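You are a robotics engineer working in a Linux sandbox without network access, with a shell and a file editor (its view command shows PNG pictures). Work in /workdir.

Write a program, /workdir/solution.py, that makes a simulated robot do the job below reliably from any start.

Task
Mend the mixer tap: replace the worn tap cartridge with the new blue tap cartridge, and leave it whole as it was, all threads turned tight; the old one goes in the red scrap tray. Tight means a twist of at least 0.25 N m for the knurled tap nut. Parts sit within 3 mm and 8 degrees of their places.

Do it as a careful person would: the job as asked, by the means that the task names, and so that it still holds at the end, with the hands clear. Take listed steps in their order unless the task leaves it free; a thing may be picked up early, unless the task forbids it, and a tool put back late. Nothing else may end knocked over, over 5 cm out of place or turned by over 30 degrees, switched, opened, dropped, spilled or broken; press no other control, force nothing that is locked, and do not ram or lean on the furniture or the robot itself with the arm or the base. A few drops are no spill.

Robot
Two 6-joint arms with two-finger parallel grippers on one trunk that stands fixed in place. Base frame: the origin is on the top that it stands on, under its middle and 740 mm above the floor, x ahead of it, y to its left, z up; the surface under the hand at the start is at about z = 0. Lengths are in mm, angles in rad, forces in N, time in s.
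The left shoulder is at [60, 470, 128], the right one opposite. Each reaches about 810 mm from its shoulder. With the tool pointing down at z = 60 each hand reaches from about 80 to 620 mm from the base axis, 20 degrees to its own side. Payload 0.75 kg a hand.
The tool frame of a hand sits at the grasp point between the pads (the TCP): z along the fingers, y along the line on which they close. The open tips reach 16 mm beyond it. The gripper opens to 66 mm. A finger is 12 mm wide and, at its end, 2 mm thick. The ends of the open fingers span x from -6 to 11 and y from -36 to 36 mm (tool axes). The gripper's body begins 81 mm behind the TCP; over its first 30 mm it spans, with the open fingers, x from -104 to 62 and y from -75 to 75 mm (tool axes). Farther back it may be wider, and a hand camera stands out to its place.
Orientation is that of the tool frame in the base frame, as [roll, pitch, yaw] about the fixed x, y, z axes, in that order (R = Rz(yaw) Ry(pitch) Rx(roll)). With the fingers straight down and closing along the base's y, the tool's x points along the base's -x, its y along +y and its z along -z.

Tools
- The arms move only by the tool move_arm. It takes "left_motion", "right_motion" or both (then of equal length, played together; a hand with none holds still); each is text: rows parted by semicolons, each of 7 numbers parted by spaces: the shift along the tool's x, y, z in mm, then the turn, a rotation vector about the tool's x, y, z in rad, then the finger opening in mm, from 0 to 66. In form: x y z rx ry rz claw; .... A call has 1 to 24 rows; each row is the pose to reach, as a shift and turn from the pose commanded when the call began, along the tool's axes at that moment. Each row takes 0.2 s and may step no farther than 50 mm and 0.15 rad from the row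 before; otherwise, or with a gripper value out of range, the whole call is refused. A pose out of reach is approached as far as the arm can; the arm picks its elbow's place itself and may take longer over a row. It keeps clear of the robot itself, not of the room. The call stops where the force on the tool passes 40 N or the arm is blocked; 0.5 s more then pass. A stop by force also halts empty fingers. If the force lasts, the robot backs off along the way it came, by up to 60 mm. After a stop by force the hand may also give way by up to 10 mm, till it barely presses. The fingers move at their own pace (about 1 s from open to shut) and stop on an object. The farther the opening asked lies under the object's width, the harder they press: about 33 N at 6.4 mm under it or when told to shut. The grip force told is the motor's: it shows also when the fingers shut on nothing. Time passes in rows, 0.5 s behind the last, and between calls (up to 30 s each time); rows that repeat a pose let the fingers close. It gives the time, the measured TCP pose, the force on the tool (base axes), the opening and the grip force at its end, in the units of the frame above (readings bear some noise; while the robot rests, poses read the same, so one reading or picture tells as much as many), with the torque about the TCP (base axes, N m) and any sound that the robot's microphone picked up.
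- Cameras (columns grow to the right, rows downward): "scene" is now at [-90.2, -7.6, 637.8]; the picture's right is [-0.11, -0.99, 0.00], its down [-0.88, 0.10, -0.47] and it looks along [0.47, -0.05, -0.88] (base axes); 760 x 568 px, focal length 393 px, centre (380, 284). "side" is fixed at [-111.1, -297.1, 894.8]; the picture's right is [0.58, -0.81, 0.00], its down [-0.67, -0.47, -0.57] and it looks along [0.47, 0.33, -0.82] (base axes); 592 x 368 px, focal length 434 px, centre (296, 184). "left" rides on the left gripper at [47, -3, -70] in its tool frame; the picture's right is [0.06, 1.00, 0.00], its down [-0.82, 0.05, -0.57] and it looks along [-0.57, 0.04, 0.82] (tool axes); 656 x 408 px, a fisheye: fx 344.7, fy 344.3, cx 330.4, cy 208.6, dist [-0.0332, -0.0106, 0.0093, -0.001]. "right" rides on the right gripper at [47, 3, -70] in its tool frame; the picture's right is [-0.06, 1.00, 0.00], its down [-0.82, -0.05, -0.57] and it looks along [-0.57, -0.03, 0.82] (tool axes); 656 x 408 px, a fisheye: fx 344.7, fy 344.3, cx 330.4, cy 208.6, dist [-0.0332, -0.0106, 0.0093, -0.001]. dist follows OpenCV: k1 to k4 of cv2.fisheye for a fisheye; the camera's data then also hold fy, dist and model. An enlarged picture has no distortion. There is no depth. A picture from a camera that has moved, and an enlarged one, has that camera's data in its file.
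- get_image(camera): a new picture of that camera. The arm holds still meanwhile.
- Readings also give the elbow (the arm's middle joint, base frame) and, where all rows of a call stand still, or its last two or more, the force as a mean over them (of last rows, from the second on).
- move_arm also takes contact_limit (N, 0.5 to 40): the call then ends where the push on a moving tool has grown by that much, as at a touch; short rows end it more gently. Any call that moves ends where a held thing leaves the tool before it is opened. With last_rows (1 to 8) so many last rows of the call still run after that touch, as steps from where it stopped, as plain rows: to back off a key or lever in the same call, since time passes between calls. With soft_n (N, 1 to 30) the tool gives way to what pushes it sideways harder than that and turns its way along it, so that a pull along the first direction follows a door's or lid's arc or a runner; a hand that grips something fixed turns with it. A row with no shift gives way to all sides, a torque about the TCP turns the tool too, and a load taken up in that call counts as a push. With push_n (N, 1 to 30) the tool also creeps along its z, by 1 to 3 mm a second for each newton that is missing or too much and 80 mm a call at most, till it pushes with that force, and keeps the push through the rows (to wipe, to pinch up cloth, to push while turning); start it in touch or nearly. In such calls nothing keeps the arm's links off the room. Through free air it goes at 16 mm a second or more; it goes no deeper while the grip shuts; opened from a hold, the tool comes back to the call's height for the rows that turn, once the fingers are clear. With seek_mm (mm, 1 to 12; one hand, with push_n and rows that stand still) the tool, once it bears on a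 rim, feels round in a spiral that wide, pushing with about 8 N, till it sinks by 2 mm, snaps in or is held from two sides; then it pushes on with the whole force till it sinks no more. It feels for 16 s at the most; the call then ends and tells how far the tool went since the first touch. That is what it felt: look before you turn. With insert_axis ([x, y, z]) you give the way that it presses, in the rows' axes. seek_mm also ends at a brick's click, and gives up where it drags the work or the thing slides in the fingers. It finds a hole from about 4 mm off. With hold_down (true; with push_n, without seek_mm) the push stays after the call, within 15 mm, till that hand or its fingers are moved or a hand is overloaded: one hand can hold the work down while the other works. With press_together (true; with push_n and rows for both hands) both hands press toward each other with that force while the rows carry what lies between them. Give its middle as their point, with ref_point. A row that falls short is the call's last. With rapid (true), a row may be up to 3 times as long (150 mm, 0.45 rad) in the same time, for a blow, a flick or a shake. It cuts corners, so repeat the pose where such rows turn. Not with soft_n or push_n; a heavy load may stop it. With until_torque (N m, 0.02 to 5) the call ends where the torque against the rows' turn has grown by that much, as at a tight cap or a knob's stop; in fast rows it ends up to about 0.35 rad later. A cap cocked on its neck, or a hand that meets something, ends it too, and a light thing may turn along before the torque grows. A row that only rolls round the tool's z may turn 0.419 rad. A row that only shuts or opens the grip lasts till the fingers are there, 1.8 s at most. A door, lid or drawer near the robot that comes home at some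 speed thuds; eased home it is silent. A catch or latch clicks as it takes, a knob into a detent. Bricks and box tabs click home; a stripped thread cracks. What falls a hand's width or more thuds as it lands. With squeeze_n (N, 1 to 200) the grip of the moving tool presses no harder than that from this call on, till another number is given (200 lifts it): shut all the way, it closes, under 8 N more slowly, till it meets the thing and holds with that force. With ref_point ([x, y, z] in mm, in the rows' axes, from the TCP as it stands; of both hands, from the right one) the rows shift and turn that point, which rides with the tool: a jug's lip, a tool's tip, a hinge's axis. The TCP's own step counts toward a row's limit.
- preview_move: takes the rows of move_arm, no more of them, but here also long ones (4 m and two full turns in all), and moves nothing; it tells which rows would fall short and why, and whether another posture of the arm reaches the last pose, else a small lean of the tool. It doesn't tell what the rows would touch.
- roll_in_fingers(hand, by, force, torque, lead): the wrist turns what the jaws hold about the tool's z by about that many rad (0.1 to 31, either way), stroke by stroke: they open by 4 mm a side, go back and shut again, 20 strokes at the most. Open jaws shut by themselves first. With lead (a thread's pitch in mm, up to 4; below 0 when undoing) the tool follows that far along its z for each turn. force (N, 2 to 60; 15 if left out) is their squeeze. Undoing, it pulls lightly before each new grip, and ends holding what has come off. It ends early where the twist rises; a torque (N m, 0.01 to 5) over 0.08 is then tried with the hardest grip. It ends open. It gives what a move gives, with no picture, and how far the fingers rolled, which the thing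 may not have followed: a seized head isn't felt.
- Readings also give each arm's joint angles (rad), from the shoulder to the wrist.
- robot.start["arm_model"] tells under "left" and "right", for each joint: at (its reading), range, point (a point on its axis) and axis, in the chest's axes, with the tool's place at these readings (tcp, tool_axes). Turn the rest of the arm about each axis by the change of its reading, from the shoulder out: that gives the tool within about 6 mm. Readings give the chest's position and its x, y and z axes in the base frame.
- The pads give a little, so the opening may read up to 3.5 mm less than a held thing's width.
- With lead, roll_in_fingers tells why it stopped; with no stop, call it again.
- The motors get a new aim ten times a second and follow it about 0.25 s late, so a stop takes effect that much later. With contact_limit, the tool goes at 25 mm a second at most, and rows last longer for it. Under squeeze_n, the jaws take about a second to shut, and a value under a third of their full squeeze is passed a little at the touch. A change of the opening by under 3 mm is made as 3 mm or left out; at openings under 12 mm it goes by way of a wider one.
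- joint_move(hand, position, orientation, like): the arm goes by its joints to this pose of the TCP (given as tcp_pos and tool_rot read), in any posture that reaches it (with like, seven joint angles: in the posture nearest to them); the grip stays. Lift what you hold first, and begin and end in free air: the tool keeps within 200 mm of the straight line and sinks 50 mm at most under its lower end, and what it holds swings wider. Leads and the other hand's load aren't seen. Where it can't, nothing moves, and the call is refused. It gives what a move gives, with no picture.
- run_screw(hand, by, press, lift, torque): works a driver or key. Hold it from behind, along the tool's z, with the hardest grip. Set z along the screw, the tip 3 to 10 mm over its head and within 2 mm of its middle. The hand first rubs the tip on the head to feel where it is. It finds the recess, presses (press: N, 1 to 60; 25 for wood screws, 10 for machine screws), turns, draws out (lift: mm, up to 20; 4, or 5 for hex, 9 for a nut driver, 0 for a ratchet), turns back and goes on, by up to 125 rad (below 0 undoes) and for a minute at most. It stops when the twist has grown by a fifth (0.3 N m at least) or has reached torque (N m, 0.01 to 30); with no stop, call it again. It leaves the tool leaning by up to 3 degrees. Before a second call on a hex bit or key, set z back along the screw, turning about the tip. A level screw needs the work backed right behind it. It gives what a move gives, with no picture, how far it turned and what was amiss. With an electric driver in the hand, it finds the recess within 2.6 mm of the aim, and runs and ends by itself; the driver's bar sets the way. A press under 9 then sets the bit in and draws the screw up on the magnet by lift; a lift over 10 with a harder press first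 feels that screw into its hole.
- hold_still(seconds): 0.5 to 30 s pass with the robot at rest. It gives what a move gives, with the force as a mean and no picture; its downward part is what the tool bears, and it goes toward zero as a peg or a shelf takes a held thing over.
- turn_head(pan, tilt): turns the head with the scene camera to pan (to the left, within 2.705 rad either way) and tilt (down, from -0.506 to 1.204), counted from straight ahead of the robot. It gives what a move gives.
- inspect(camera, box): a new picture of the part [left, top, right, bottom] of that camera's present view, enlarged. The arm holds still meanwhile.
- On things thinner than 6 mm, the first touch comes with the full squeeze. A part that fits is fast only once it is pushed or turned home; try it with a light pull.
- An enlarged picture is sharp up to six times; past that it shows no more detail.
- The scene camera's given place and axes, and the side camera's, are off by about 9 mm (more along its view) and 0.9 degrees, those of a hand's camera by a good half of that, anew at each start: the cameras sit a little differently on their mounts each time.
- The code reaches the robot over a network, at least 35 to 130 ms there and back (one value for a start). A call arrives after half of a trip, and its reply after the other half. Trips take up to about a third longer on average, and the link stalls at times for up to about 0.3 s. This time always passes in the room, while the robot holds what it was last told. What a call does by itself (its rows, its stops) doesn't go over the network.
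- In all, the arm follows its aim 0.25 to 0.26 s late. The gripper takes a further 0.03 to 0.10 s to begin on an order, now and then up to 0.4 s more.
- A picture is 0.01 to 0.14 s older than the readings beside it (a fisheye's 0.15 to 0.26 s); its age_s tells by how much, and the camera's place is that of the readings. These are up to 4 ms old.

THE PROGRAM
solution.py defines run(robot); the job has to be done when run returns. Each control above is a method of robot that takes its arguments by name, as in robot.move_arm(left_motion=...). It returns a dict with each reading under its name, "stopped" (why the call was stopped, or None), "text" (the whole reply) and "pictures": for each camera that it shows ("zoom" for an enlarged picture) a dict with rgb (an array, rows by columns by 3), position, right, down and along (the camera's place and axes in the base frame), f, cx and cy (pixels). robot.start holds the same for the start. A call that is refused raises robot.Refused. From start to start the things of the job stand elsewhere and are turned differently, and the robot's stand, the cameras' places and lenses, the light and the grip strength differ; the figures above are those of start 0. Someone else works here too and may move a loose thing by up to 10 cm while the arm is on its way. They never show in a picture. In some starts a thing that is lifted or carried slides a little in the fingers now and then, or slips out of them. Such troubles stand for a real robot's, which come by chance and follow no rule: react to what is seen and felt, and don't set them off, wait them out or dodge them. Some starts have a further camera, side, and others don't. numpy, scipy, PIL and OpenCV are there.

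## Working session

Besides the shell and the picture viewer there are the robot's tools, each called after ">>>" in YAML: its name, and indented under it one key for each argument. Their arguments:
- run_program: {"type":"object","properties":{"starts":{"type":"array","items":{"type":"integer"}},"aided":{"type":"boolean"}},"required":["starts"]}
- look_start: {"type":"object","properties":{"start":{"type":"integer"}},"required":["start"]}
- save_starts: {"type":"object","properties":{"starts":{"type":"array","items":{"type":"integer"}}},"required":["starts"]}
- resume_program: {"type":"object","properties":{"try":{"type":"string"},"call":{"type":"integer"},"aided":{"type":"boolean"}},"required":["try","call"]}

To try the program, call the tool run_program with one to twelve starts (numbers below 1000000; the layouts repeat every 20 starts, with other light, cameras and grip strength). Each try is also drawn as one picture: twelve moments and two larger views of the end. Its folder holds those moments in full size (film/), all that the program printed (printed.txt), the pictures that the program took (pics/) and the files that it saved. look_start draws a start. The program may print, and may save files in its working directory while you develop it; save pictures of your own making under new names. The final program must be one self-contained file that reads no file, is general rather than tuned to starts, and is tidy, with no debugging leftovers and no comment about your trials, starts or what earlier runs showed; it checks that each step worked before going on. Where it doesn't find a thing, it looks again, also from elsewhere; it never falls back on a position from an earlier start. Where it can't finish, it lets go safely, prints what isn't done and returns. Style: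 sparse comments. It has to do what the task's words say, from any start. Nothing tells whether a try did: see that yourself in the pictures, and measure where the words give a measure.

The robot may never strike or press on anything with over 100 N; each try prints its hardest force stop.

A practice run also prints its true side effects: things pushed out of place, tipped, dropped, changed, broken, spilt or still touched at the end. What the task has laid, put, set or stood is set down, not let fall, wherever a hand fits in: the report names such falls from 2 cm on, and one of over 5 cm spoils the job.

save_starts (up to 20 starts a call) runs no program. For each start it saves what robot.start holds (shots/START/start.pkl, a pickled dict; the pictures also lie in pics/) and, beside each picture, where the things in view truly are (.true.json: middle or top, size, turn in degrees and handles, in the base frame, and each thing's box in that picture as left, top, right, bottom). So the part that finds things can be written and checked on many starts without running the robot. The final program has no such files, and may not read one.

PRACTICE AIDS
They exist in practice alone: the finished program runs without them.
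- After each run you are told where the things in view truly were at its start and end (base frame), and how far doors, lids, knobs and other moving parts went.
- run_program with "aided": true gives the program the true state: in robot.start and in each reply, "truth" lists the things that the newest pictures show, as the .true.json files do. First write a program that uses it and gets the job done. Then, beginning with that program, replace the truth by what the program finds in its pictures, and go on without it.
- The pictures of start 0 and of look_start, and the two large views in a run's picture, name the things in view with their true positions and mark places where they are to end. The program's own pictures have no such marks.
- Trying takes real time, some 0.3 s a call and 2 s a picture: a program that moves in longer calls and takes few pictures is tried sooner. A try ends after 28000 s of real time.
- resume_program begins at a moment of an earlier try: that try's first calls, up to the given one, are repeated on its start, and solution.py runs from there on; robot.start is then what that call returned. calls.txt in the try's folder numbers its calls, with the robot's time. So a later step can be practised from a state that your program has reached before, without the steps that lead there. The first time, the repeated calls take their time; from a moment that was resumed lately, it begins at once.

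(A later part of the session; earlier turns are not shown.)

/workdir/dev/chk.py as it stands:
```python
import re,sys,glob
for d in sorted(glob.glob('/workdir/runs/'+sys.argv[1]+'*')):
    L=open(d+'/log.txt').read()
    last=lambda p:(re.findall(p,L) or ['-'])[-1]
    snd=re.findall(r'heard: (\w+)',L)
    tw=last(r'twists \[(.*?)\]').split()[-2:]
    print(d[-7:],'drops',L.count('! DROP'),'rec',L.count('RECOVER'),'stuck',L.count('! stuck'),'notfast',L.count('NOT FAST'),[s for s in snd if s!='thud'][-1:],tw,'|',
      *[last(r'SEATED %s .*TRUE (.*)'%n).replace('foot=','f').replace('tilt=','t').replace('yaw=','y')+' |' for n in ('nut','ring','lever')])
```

```bash
cd /workdir && python dev/chk.py 058; grep -h "BANKED\|DROP" runs/058*/log.txt | cut -c1-150; awk '/SCRAP/{f=1} f' runs/058_start161/log.txt | cut -c1-200 | head -120; grep "   spot\|   down" runs/058_start161/log.txt
```

```text
tart143 drops 1 rec 2 stuck 0 notfast 0 ['snap'] ['0.24', '0.46'] | c=0 0 130 f117 y-85 t0 | c=0 0 148 f144 y-1 t0 | c=-35 0 178 f167 y0 t0 |
tart159 drops 2 rec 1 stuck 0 notfast 0 ['snap'] ['0.4', '0.49'] | c=0 0 130 f117 y-77 t0 | c=0 0 148 f144 y0 t0 | c=-34 0 178 f167 y0 t0 |
tart160 drops 4 rec 2 stuck 0 notfast 0 ['snap'] ['0.32', '0.53'] | c=0 0 130 f117 y-74 t0 | c=0 0 148 f144 y0 t0 | c=-34 0 178 f167 y1 t0 |
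tart161 drops 1 rec 6 stuck 0 notfast 0 ['pop'] ['-'] | - | - | - |
tart162 drops 1 rec 1 stuck 0 notfast 0 ['snap'] ['0.44', '0.47'] | c=0 0 130 f117 y-103 t0 | c=-1 0 148 f144 y0 t0 | c=-34 0 178 f167 y0 t0 |
tart163 drops 1 rec 1 stuck 1 notfast 0 ['snap'] ['0.41', '0.45'] | c=0 0 130 f117 y-87 t0 | c=0 1 148 f144 y-1 t0 | c=-34 0 178 f167 y-1 t0 |
tart164 drops 3 rec 2 stuck 1 notfast 0 ['snap'] ['0.24', '0.48'] | c=0 0 130 f117 y-106 t0 | c=1 1 148 f144 y0 t0 | c=-34 0 178 f167 y0 t0 |
tart165 drops 4 rec 2 stuck 2 notfast 0 ['snap'] ['0.43', '0.52'] | c=0 0 130 f117 y-135 t0 | c=-1 0 148 f144 y0 t0 | c=-35 0 178 f167 y0 t0 |
! DROP blue cartridge [-137.9 -206.4 92.1 | 0.6 0.1 -155.0] 0.45
! BANKED blue cartridge [34.9 1.1 19.1 | -41.1 -11.8 163.1]
! DROP nut [-147.0 -188.6 50.5 | 0.1 0.2 -179.8] -0.0
! DROP dome [32.8 -164.1 66.4 | -0.2 -0.1 -179.7] -0.0
! DROP dome [1.3 0.7 179.8 | 0.1 0.2 179.9] 0.0
! DROP worn cartridge [2.8 0.8 197.2 | 0.2 -0.3 -180.0] -0.45
! DROP blue cartridge [-1.6 -157.8 196.1 | 1.1 0.2 -113.2] -0.45
! DROP nut [1.4 -1.1 173.2 | -0.1 -0.1 179.8] 0.0
! DROP worn cartridge [0.7 -0.3 190.7 | -0.0 -0.0 -179.7] -0.45
! BANKED worn cartridge [22.5 -2.7 24.1 | 0.0 16.9 0.0]
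! DROP worn cartridge [-62.7 156.5 82.3 | 0.3 0.5 -179.5] -0.45
! DROP worn cartridge [3.0 0.7 197.2 | -0.0 -0.2 -179.7] 0.45
! BANKED worn cartridge [8.7 -2.8 24.7 | 16.9 16.2 174.8]
! DROP dome [1.5 -0.2 153.8 | -0.0 0.1 -180.0] 0.0
! DROP nut [71.8 -255.1 173.2 | -2.8 -0.4 -179.2] 0.0
! DROP worn cartridge [2.9 -0.9 185.8 | -0.2 -0.2 179.9] -0.0
! DROP nut [-98.2 -7.6 185.2 | -0.5 -1.0 179.7] 0.04
! BANKED nut [18.0 -2.6 33.3 | -41.1 11.8 16.9]
! BANKED nut [18.0 -2.6 33.3 | -41.1 11.8 16.9]
! BANKED nut [17.3 -2.7 33.6 | -37.8 12.7 14.5]
! DROP worn cartridge [1.2 0.6 199.2 | -0.2 0.2 -179.9] 0.45
! DROP blue cartridge [-132.7 56.2 99.6 | -1.9 -0.3 -43.8] 0.45
! DROP dome [-32.3 -147.2 67.1 | -0.2 0.0 -179.3] 0.0
SCRAP worn cartridge
  #160 t=212.9 r 16 [  83.73  222.6  -140.38    0.04   -0.01   -0.05   30.  ]  p=[303.6, -112.7, 223.2] w=29.7 g=0.0 F=[-0.6, -0.9, 0.8] T=[-0.11, 0.17, 0.05] 
  #161 t=213.7 r 1 [ 0.28  0.9   7.49  0.    0.02  0.   30.  ]  p=[302.3, -110.9, 216.9] w=29.7 g=0.1 F=[0.6, 0.9, 2.2] T=[-0.19, 0.05, 0.01] 
  #162 pic {'camera': 'right', 'box': [110, 0, 550, 240]}
   sight jump [0.65 0.14 1.15]
  #163 t=215.0 r 2 [-1.34 -0.81 19.66 -0.    0.01  0.   30.  ]  p=[302.5, -111.6, 197.0] w=29.7 g=0.0 F=[-0.5, 0.8, 2.9] T=[-0.19, 0.02, 0.01] 
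  #164 t=215.8 r 1 [ 0.01 -0.23  6.9  -0.   -0.01  0.   30.  ]  p=[301.8, -112.2, 186.3] w=29.7 g=0.0 F=[1.7, 2.0, 2.0] T=[-0.08, 0.15, 0.01] 
  #165 t=216.6 r 1 [-0.13  0.38  2.13 -0.   -0.01  0.   30.  ]  p=[302.1, -112.0, 184.2] w=29.7 g=0.1 F=[1.8, 2.2, 2.0] T=[-0.11, 0.13, 0.02] 
  #166 pic {'camera': 'right', 'box': [110, 0, 550, 240]}
   sight jump [-0.86 -0.25 -0.75]
  #167 t=217.7 r 1 [-1.12  0.49  5.11 -0.01 -0.    0.   30.  ]  p=[302.3, -111.9, 177.2] w=29.7 g=0.0 F=[2.2, 4.2, 2.5] T=[-0.15, 0.07, -0.03] 
  #168 t=219.5 r 2 [0. 0. 0. 0. 0. 0. 0.]  p=[302.6, -111.8, 175.8] w=7.0 g=30.3 F=[3.4, 4.1, 3.1] T=[-0.17, 0.03, -0.01] 
! DROP worn cartridge [0.7 -0.3 190.7 | -0.0 -0.0 -179.7] -0.45
  #169 t=223.1 r 13 [  1.73  -0.1  -17.85   0.    -0.45  -0.     0.  ]  p=[302.4, -112.4, 190.3] w=7.0 g=29.8 F=[2.3, 3.8, 0.5] T=[-0.05, 0.09, -0.05] 
  #170 t=225.2 r 7 [ -9.85   0.36 -25.86  -0.01   0.45  -0.01   0.  ]  p=[301.4, -112.7, 224.8] w=7.0 g=30.2 F=[-3.6, -5.9, -3.9] T=[0.09, -0.18, -0.02] 
  #171 pic {'camera': 'right', 'box': [110, 0, 550, 240]}
   sight jump [ 0.43  0.28 -0.47]
   in hand worn cartridge [-14.6 1.1 -19.8 | 8.4 -0.7 0.1] 0.68 at [-14.3 1.2 128.7 | 7.7 -1.3 0.5] TRUE c=-12 1 170 foot=127 yaw=1 tilt=8 [0.24, 0.28, 0.68]
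  #172 t=227.3 r 2 [ -0.72   0.11 -12.13   0.02  -0.14   0.01   0.  ]  p=[303.4, -112.1, 226.2] w=7.0 g=29.5 F=[1.3, 2.7, -0.9] T=[-0.11, 0.16, 0.04] 
  #173 pic {'camera': 'scene'}
   spot [136.0 36.0 0.0 | 0.0 0.0 -0.1] 358.97887460445554
  #174 t=231.1 r 14 [174.52 134.91  99.55   0.02  -0.04   0.02   0.  ]  p=[151.6, 19.8, 166.2] w=0.0 g=20.8 F=[1.0, 3.4, 0.8] T=[-0.12, 0.08, 0.01] heard: thud | stopped in row 11 (right hand): the he
! RECOVER worn cartridge the worn cartridge slipped out of the fingers [-155.1 135.5 165.6 | 9.8 -0.1 179.7]
  #175 t=232.5 r 2 [ 0.  0.  0.  0.  0.  0. 30.]  p=[151.6, 19.9, 166.1] w=29.9 g=0.1 F=[-0.3, 4.1, 1.4] T=[-0.17, 0.06, -0.02] 
  #176 t=233.5 r 2 [-0.01 -0.11 -0.09  0.   -0.    0.   30.  ]  p=[151.4, 19.1, 166.7] w=29.9 g=0.1 F=[-1.1, -6.9, -2.5] T=[0.15, -0.02, 0.02] 
  #177 t=234.3 r 1 [-0.84 -0.37 -9.96 -0.    0.   -0.   30.  ]  p=[151.4, 18.8, 175.7] w=29.9 g=0.0 F=[-0.1, -2.7, -1.6] T=[0.09, 0.04, 0.04] 
  #178 t=238.8 r 19 [-152.11 -416.07  -95.52   -0.1     0.16   -0.02   30.  ]  p=[267.9, -401.8, 298.3] w=29.9 g=0.1 F=[-0.7, -0.2, -3.4] T=[-0.03, -0.15, -0.03] 
  #179 t=239.9 r turn_head  {'pan': -0.25, 'tilt': 1.1} p=[267.9, -401.8, 298.6] w=29.9 g=0.0 F=[-0.9, 0.0, -2.6] T=[0.02, -0.22, 0.0] 
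  #180 t=241.0 r hold_still  {'seconds': 0.5} p=[267.9, -401.8, 298.8] w=29.9 g=0.1 F=[-0.6, 0.1, -2.8] T=[-0.01, -0.18, -0.06] 
  #181 pic {'camera': 'scene'}
  #182 pic {'camera': 'scene', 'box': [292, 309, 404, 392]}
search worn cartridge [96.42 -9.48 20.  ] 0.02 0.17 0.58 [132.8 4.2 0.0 | 0.0 0.0 175.3] TRUE c=92 8 18 foot=0 yaw=-5 tilt=90
  #183 pic {'camera': 'scene', 'box': [284, 317, 396, 401]}
search worn cartridge [83.6   7.83 20.  ] 0.02 0.17 0.56 [132.9 4.2 0.0 | 0.0 0.0 175.4] TRUE c=92 8 18 foot=0 yaw=-5 tilt=90
  #184 pic {'camera': 'scene', 'box': [338, 283, 448, 365]}
search worn cartridge [ 125.44 -105.64   20.  ] 0.02 0.00 0.00 [117.1 -136.2 0.0 | 0.0 0.0 -141.9] TRUE c=92 8 18 foot=0 yaw=-5 tilt=90
  #185 t=255.9 r turn_head  {'pan': -0.25, 'tilt': 1.1} p=[267.8, -401.7, 300.5] w=29.9 g=0.1 F=[0.8, -0.1, -1.3] T=[-0.01, -0.08, -0.03] 
  #186 t=257.0 r hold_still  {'seconds': 0.5} p=[267.8, -401.7, 300.6] w=29.9 g=0.0 F=[0.6, 0.0, -1.1] T=[-0.03, -0.1, -0.01] 
  #187 pic {'camera': 'scene'}
  #188 t=258.3 r turn_head  {'pan': -0.25, 'tilt': 1.1} p=[267.8, -401.7, 300.6] w=29.9 g=0.1 F=[0.1, -0.7, -0.1] T=[-0.01, -0.09, 0.01] 
  #189 t=259.4 r hold_still  {'seconds': 0.5} p=[267.8, -401.7, 300.7] w=29.9 g=0.2 F=[1.4, 1.1, -1.0] T=[0.01, -0.06, -0.03] 
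  #190 pic {'camera': 'scene'}
! BANKED worn cartridge [22.5 -2.7 24.1 | 0.0 16.9 0.0]
  #191 pic {'left_motion': '10.9192 -22.1162 -110.5055 0.0100 -0.0143 0.0100 66.0000; 20.3243 -44.4376 -95.1188 0.0218 -0.0273 0.0193 66.0000; 29.7295 -66.7534 -79.7361 0.0351 -0.0387 0.0279 66.0000; 
  #192 pic {'left_motion': '10.4303 -22.0884 -33.1667 0.0098 -0.0154 0.0089 66.0000; 20.3237 -44.2323 -21.6654 0.0216 -0.0294 0.0173 66.0000; 30.2167 -66.3813 -10.1518 0.0352 -0.0418 0.0252 66.0000; 4
   grasp left [9.5 18.9 -45.6 | 57.3 0.0 -90.0] 1 1 46.0
  #193 t=268.1 l 20 [ 168.49 -383.22  217.23    0.3     0.      0.08   46.  ]  p=[116.4, 26.9, 81.7] w=46.0 g=0.3 F=[-0.4, -0.7, 2.8] T=[0.15, -0.03, -0.06] 
  #194 t=268.9 l 1 [ 3.37 -0.65 -1.66  0.01  0.02 -0.   46.  ]  p=[111.2, 26.9, 80.4] w=46.0 g=0.0 F=[-0.1, -1.5, 2.0] T=[0.06, -0.09, -0.05] 
  #195 pic {'camera': 'left', 'box': [110, 0, 550, 240]}
   on table worn cartridge [122.1 0.9 2.3 | -5.4 0.6 173.0] 0.71 TRUE c=92 8 18 foot=0 yaw=-5 tilt=90
  #196 t=272.9 l 2 [16.53 -6.37 16.04  0.01 -0.07  0.06 46.  ]  p=[94.8, 17.8, 69.2] w=46.0 g=0.0 F=[1.0, -0.6, 1.9] T=[0.12, 0.06, 0.02] 
  #197 t=273.7 l 1 [ 1.66  0.46  9.27 -0.   -0.    0.01 46.  ]  p=[94.6, 16.6, 60.9] w=46.0 g=0.0 F=[-0.3, 0.1, 2.0] T=[0.13, 0.03, 0.03] 
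  #198 t=274.6 l 1 [ 1.13 -0.9   5.   -0.    0.    0.   46.  ]  p=[93.3, 15.5, 54.8] w=46.0 g=0.1 F=[-0.1, 0.8, 1.9] T=[0.14, 0.08, 0.05] 
  #199 pic {'camera': 'left', 'box': [110, 0, 550, 240]}
   on table worn cartridge [137.6 5.7 -0.9 | -2.2 -0.1 175.5] 0.58 TRUE c=92 8 18 foot=0 yaw=-5 tilt=90
  #200 t=276.0 l 2 [-0.15  0.29 18.17  0.   -0.01  0.01 46.  ]  p=[94.0, 12.3, 34.8] w=46.0 g=0.0 F=[-0.1, 3.4, 2.0] T=[0.15, 0.06, 0.04] 
  #201 t=276.8 l 1 [-0.42 -2.76  5.12  0.01 -0.01  0.   46.  ]  p=[95.8, 8.1, 30.1] w=46.0 g=0.1 F=[0.3, 3.7, 2.5] T=[0.17, 0.02, -0.03] 
  #202 t=277.7 l 1 [ 1.77 -0.44  3.27  0.    0.01 -0.   46.  ]  p=[93.9, 4.6, 28.8] w=46.0 g=0.0 F=[0.0, 1.6, 2.8] T=[0.13, -0.03, -0.01] 
  #203 t=278.5 l 1 [ 0.39  2.86  3.05 -0.01  0.01 -0.   46.  ]  p=[92.3, 6.8, 24.9] w=46.0 g=0.0 F=[-0.9, 4.6, 0.4] T=[-0.15, -0.03, -0.02] 
  #204 t=279.3 l 1 [-1.88 -0.19  1.12  0.   -0.01 -0.   46.  ]  p=[93.1, 6.5, 24.6] w=46.0 g=0.1 F=[-0.1, 2.6, 2.1] T=[0.13, 0.02, 0.04] 
  #205 t=280.1 l 1 [-1.03 -0.14  0.7   0.   -0.    0.   46.  ]  p=[95.6, 5.3, 23.2] w=46.0 g=0.1 F=[0.3, 2.6, 2.4] T=[0.12, 0.03, 0.08] 
  #206 t=280.9 l 1 [ 1.5   0.2  -0.01 -0.    0.01  0.   46.  ]  p=[94.4, 5.2, 23.4] w=46.0 g=0.0 F=[-0.8, 0.8, 1.7] T=[0.16, -0.05, -0.02] 
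  #207 pic {'camera': 'left', 'box': [110, 0, 550, 240]}
   on table worn cartridge [138.6 6.9 -0.1 | -2.0 -0.1 175.7] 0.47 TRUE c=92 8 18 foot=0 yaw=-5 tilt=90
  #208 t=282.1 l 1 [-0.67  1.6   0.05 -0.    0.   -0.01 46.  ]  p=[94.2, 5.6, 23.0] w=46.0 g=0.1 F=[0.0, 1.6, 0.9] T=[-0.08, -0.03, -0.04] 
  #209 t=282.9 l 1 [-0.95  1.16  0.06  0.    0.   -0.01 46.  ]  p=[96.4, 6.0, 22.7] w=46.0 g=0.0 F=[-0.2, -0.2, 2.0] T=[-0.01, 0.0, -0.02] 
  #210 t=283.8 l 1 [ 1.16  0.33 -0.1  -0.   -0.01  0.01 46.  ]  p=[97.1, 6.8, 22.2] w=46.0 g=0.0 F=[0.7, -1.1, 0.2] T=[-0.06, 0.08, 0.04] 
  #211 t=284.6 l 1 [ 1.69 -0.67 -0.07  0.   -0.    0.01 46.  ]  p=[94.9, 6.8, 21.8] w=46.0 g=0.0 F=[0.4, -1.8, 0.3] T=[0.12, 0.04, 0.01] 
  #212 t=285.4 l 1 [-0.64 -0.52 -3.09  0.    0.    0.   46.  ]  p=[94.6, 7.3, 21.4] w=46.0 g=0.0 F=[-0.3, -0.7, -0.5] T=[-0.14, 0.0, -0.01] 
  #213 t=286.8 l 2 [ 0.  0.  0.  0.  0.  0. 20.]  p=[94.5, 7.3, 21.4] w=29.3 g=28.3 F=[1.0, -1.7, -0.3] T=[-0.01, -0.04, -0.04] 
  #214 t=288.6 l 6 [ -3.78  -8.62 -28.55  -0.    -0.    -0.    20.  ]  p=[94.4, 11.4, 41.7] w=29.3 g=27.3 F=[-0.9, 0.0, -5.1] T=[-0.12, -0.04, -0.04] 
  #215 pic {'camera': 'left', 'box': [110, 0, 550, 240]}
   in hand worn cartridge [26.1 -0.1 67.1 | -57.2 -0.0 101.3] 0.67 at [-170.3 119.7 35.2 | -57.0 5.7 153.5] TRUE c=-215 122 38 foot=20 yaw=-5 tilt=90 [0.67]
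  #216 pic {'camera': 'scene'}
! RECOVER worn cartridge there is no room for the worn cartridge [-26.5 -303.3 295.0 | -0.8 0.5 -179.8]
  #217 pic {'camera': 'scene'}
! RECOVER worn cartridge there is no room for the worn cartridge [-26.5 -303.3 295.0 | -0.8 0.5 -179.8]
  #218 pic {'camera': 'scene'}
! RECOVER worn cartridge there is no room for the worn cartridge [-26.5 -303.3 295.0 | -0.8 0.5 -179.8]
  #219 pic {'camera': 'scene'}
! RECOVER worn cartridge there is no room for the worn cartridge [-26.5 -303.3 295.0 | -0.8 0.5 -179.8]
  #220 pic {'camera': 'scene'}
! RECOVER worn cartridge there is no room for the worn cartridge [-26.5 -303.3 295.0 | -0.8 0.5 -179.8]
  #221 pic {'camera': 'scene'}
  #222 pic {'camera': 'scene'}
  #223 t=311.9 l 22 [-134.48  343.66 -354.4    -0.34    0.04   -0.14   20.  ]  p=[260.9, 424.4, 298.7] w=29.3 g=27.5 F=[-2.3, 0.4, -4.1] T=[0.01, -0.19, 0.02] 
   spot [176.0 -216.0 0.0 | 0.0 0.0 -0.1] 102.07263479425424
   down [176.6 -215.1 -0.6 | 0.2 0.2 0.4] TRUE c=137 -216 7 foot=-13 yaw=0 tilt=11
   spot [128.0 -60.0 0.0 | 0.0 0.0 -0.1] 113.36098329226098
   down [128.4 -59.8 -0.1 | 0.2 -0.3 -0.2] TRUE c=127 -59 31 foot=0 yaw=0 tilt=0
   spot [132.0 -144.0 0.0 | 0.0 0.0 -0.1] 127.27019870397274
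   down [132.7 -143.2 -1.0 | 0.5 0.0 -0.1] TRUE c=131 -143 5 foot=0 yaw=0 tilt=1
   spot [360.0 -336.0 0.0 | 0.0 0.0 -0.1] 141.40932805267545
   down [359.8 -336.2 0.1 | 0.3 -0.1 0.2] TRUE c=356 -338 16 foot=2 yaw=-60 tilt=0
   spot [136.0 36.0 0.0 | 0.0 0.0 -0.1] 358.97887460445554
```

View /workdir/runs/058_start161/film.png

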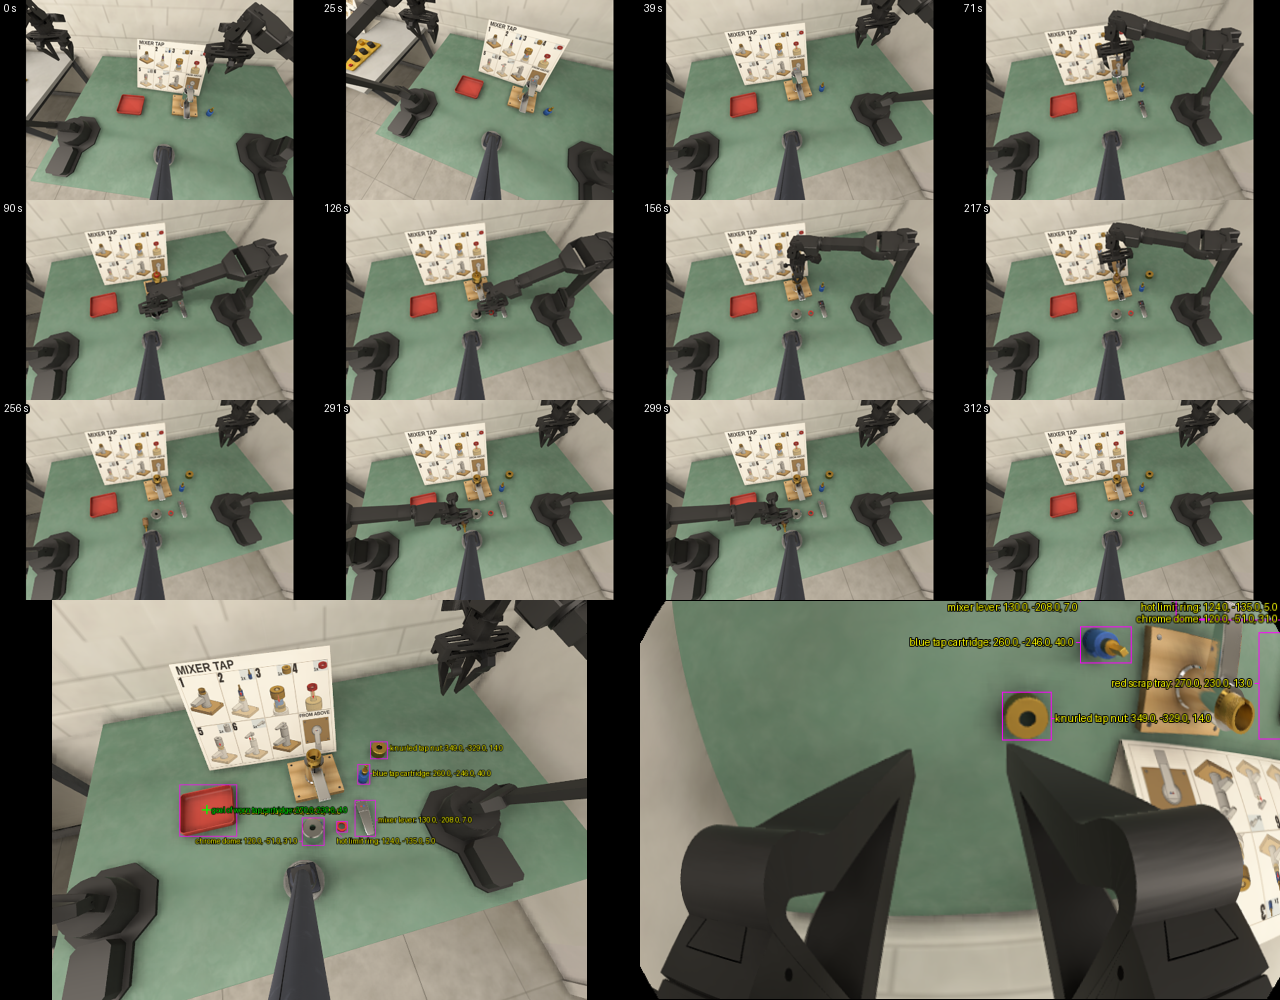

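```bash
cd /workdir && ls && ls dev && wc -l src/*.py && diff -r dev/src_v17a src | head -150
```

```text
__pycache__
dev
pics
runs
shots
solution.py
src
start0
XX.pkl
base0.py
build.sh
calib.pkl
chk.py
e1.py
e2.py
e3.py
e4.py
e5.py
e6.py
e7.py
ev.sh
exp.py
final.py
final_v15.py
final_v16.py
first.pkl
fitboard0.py
hidden.py
lg.sh
lib.py
lib0.py
main.py
mont.py
mv.py
obs1.pkl
obs2.pkl
odd.sh
off.py
p1.py
p2.py
p3.py
recsheet.py
sheet.py
spy.py
src_v1
src_v10
src_v11
src_v12
src_v13
src_v14
src_v15
src_v16
src_v17a
src_v2
src_v3
src_v4
src_v5
src_v6
src_v7
src_v8
src_v9
t1.py
t10.py
t11.py
t12.py
t13.py
t14.py
t15.py
t16.py
t17.py
t18.py
t19.py
t2.py
t3.py
t4.py
t5.py
t6.py
t7.py
t8.py
t9.py
tidy.py
u1.py
u2.py
u3.py
u4.py
u5.py
u6.py
u7.py
u8.py
u9.py
v1.py
v2.py
views.pkl
vis0.py
w1.py
w2.py
w3.py
w4.py
w5.py
w6.py
w7.py
w8.py
x1.py
x10.py
x11.py
x12.py
x13.py
x14.py
x15.py
x16.py
x17.py
x18.py
x19.py
x2.py
x3.py
x4.py
x5.py
x6.py
x7.py
x8.py
x9.py
y1.py
y2.py
y3.py
y4.py
y5.py
y6.py
y7.py
y8.py
y9.py
z1.py
  100 src/a_geom.py
  236 src/b_view.py
  222 src/c_arm.py
  152 src/d_shape.py
   99 src/e_parts.py
   89 src/f_scene.py
  717 src/g_job.py
 1615 total
diff -r dev/src_v17a/e_parts.py src/e_parts.py
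54c54
<     def grasps(self, side):
---
>     def grasps(self, side, cramped):
70,71c70,72
<         for rank, waist in enumerate(self.waists):
<             above = downward(apply(frame, waist), np.arctan2(onward[1], onward[0]))
---
>         rolls = (0, 0.3, -0.3) if cramped and side == 1 and self.shape is not LEVER else (0,)
>         for (rank, waist), roll in itertools.product(enumerate(self.waists), rolls):
>             above = downward(apply(frame, waist), np.arctan2(onward[1], onward[0])) @ bank(roll)
75c76
<                     yield 8 - 10 * lean, grasp, self.after[side]
---
>                     yield 8 - 10 * lean + 80 * abs(roll), grasp, self.after[side]
77c78
<                     yield 20 + 10 * abs(lean) + 3 * rank, grasp, side
---
>                     yield 20 + 10 * abs(lean) + 3 * rank + 15 * abs(roll), grasp, side
diff -r dev/src_v17a/f_scene.py src/f_scene.py
71a72,78
> def rounded(X, low, high):
>     """A box with a square base stands for a round thing, which four narrower boxes fit more closely."""
>     if norm(np.r_[-low[:2], high[1]] - high[0]) > 1:
>         return [(X, low, high)]
>     return [(X @ spin(a), low * [1, 0.42, 1], high * [1, 0.42, 1]) for a in np.arange(4) * np.pi / 4]
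> 
> 
diff -r dev/src_v17a/g_job.py src/g_job.py
251c251,252
<     def obstacles(self, part):
---
>     def obstacles(self, part, slim=False):
>         things = [piece for box in self.boxes(part) for piece in (rounded(*box) if slim else [box])]
253c254
<         return self.boxes(part) + feet + [(np.eye(4), *box) for box in POST]
---
>         return things + feet + [(np.eye(4), *box) for box in POST]
261c262,263
<         return min(look_up(self.leaflet, points).min(), *(from_box(points, *box).min() for box in self.obstacles(part)))
---
>         gaps = [from_box(points, *box).min() for box in self.obstacles(part, slim)]
>         return min(look_up(self.leaflet, points).min(), *gaps)
361c363
<         for (cost, grasp, after), offset in itertools.product(part.grasps(side), offsets):
---
>         for (cost, grasp, after), offset in itertools.product(part.grasps(side, cramped), offsets):
```

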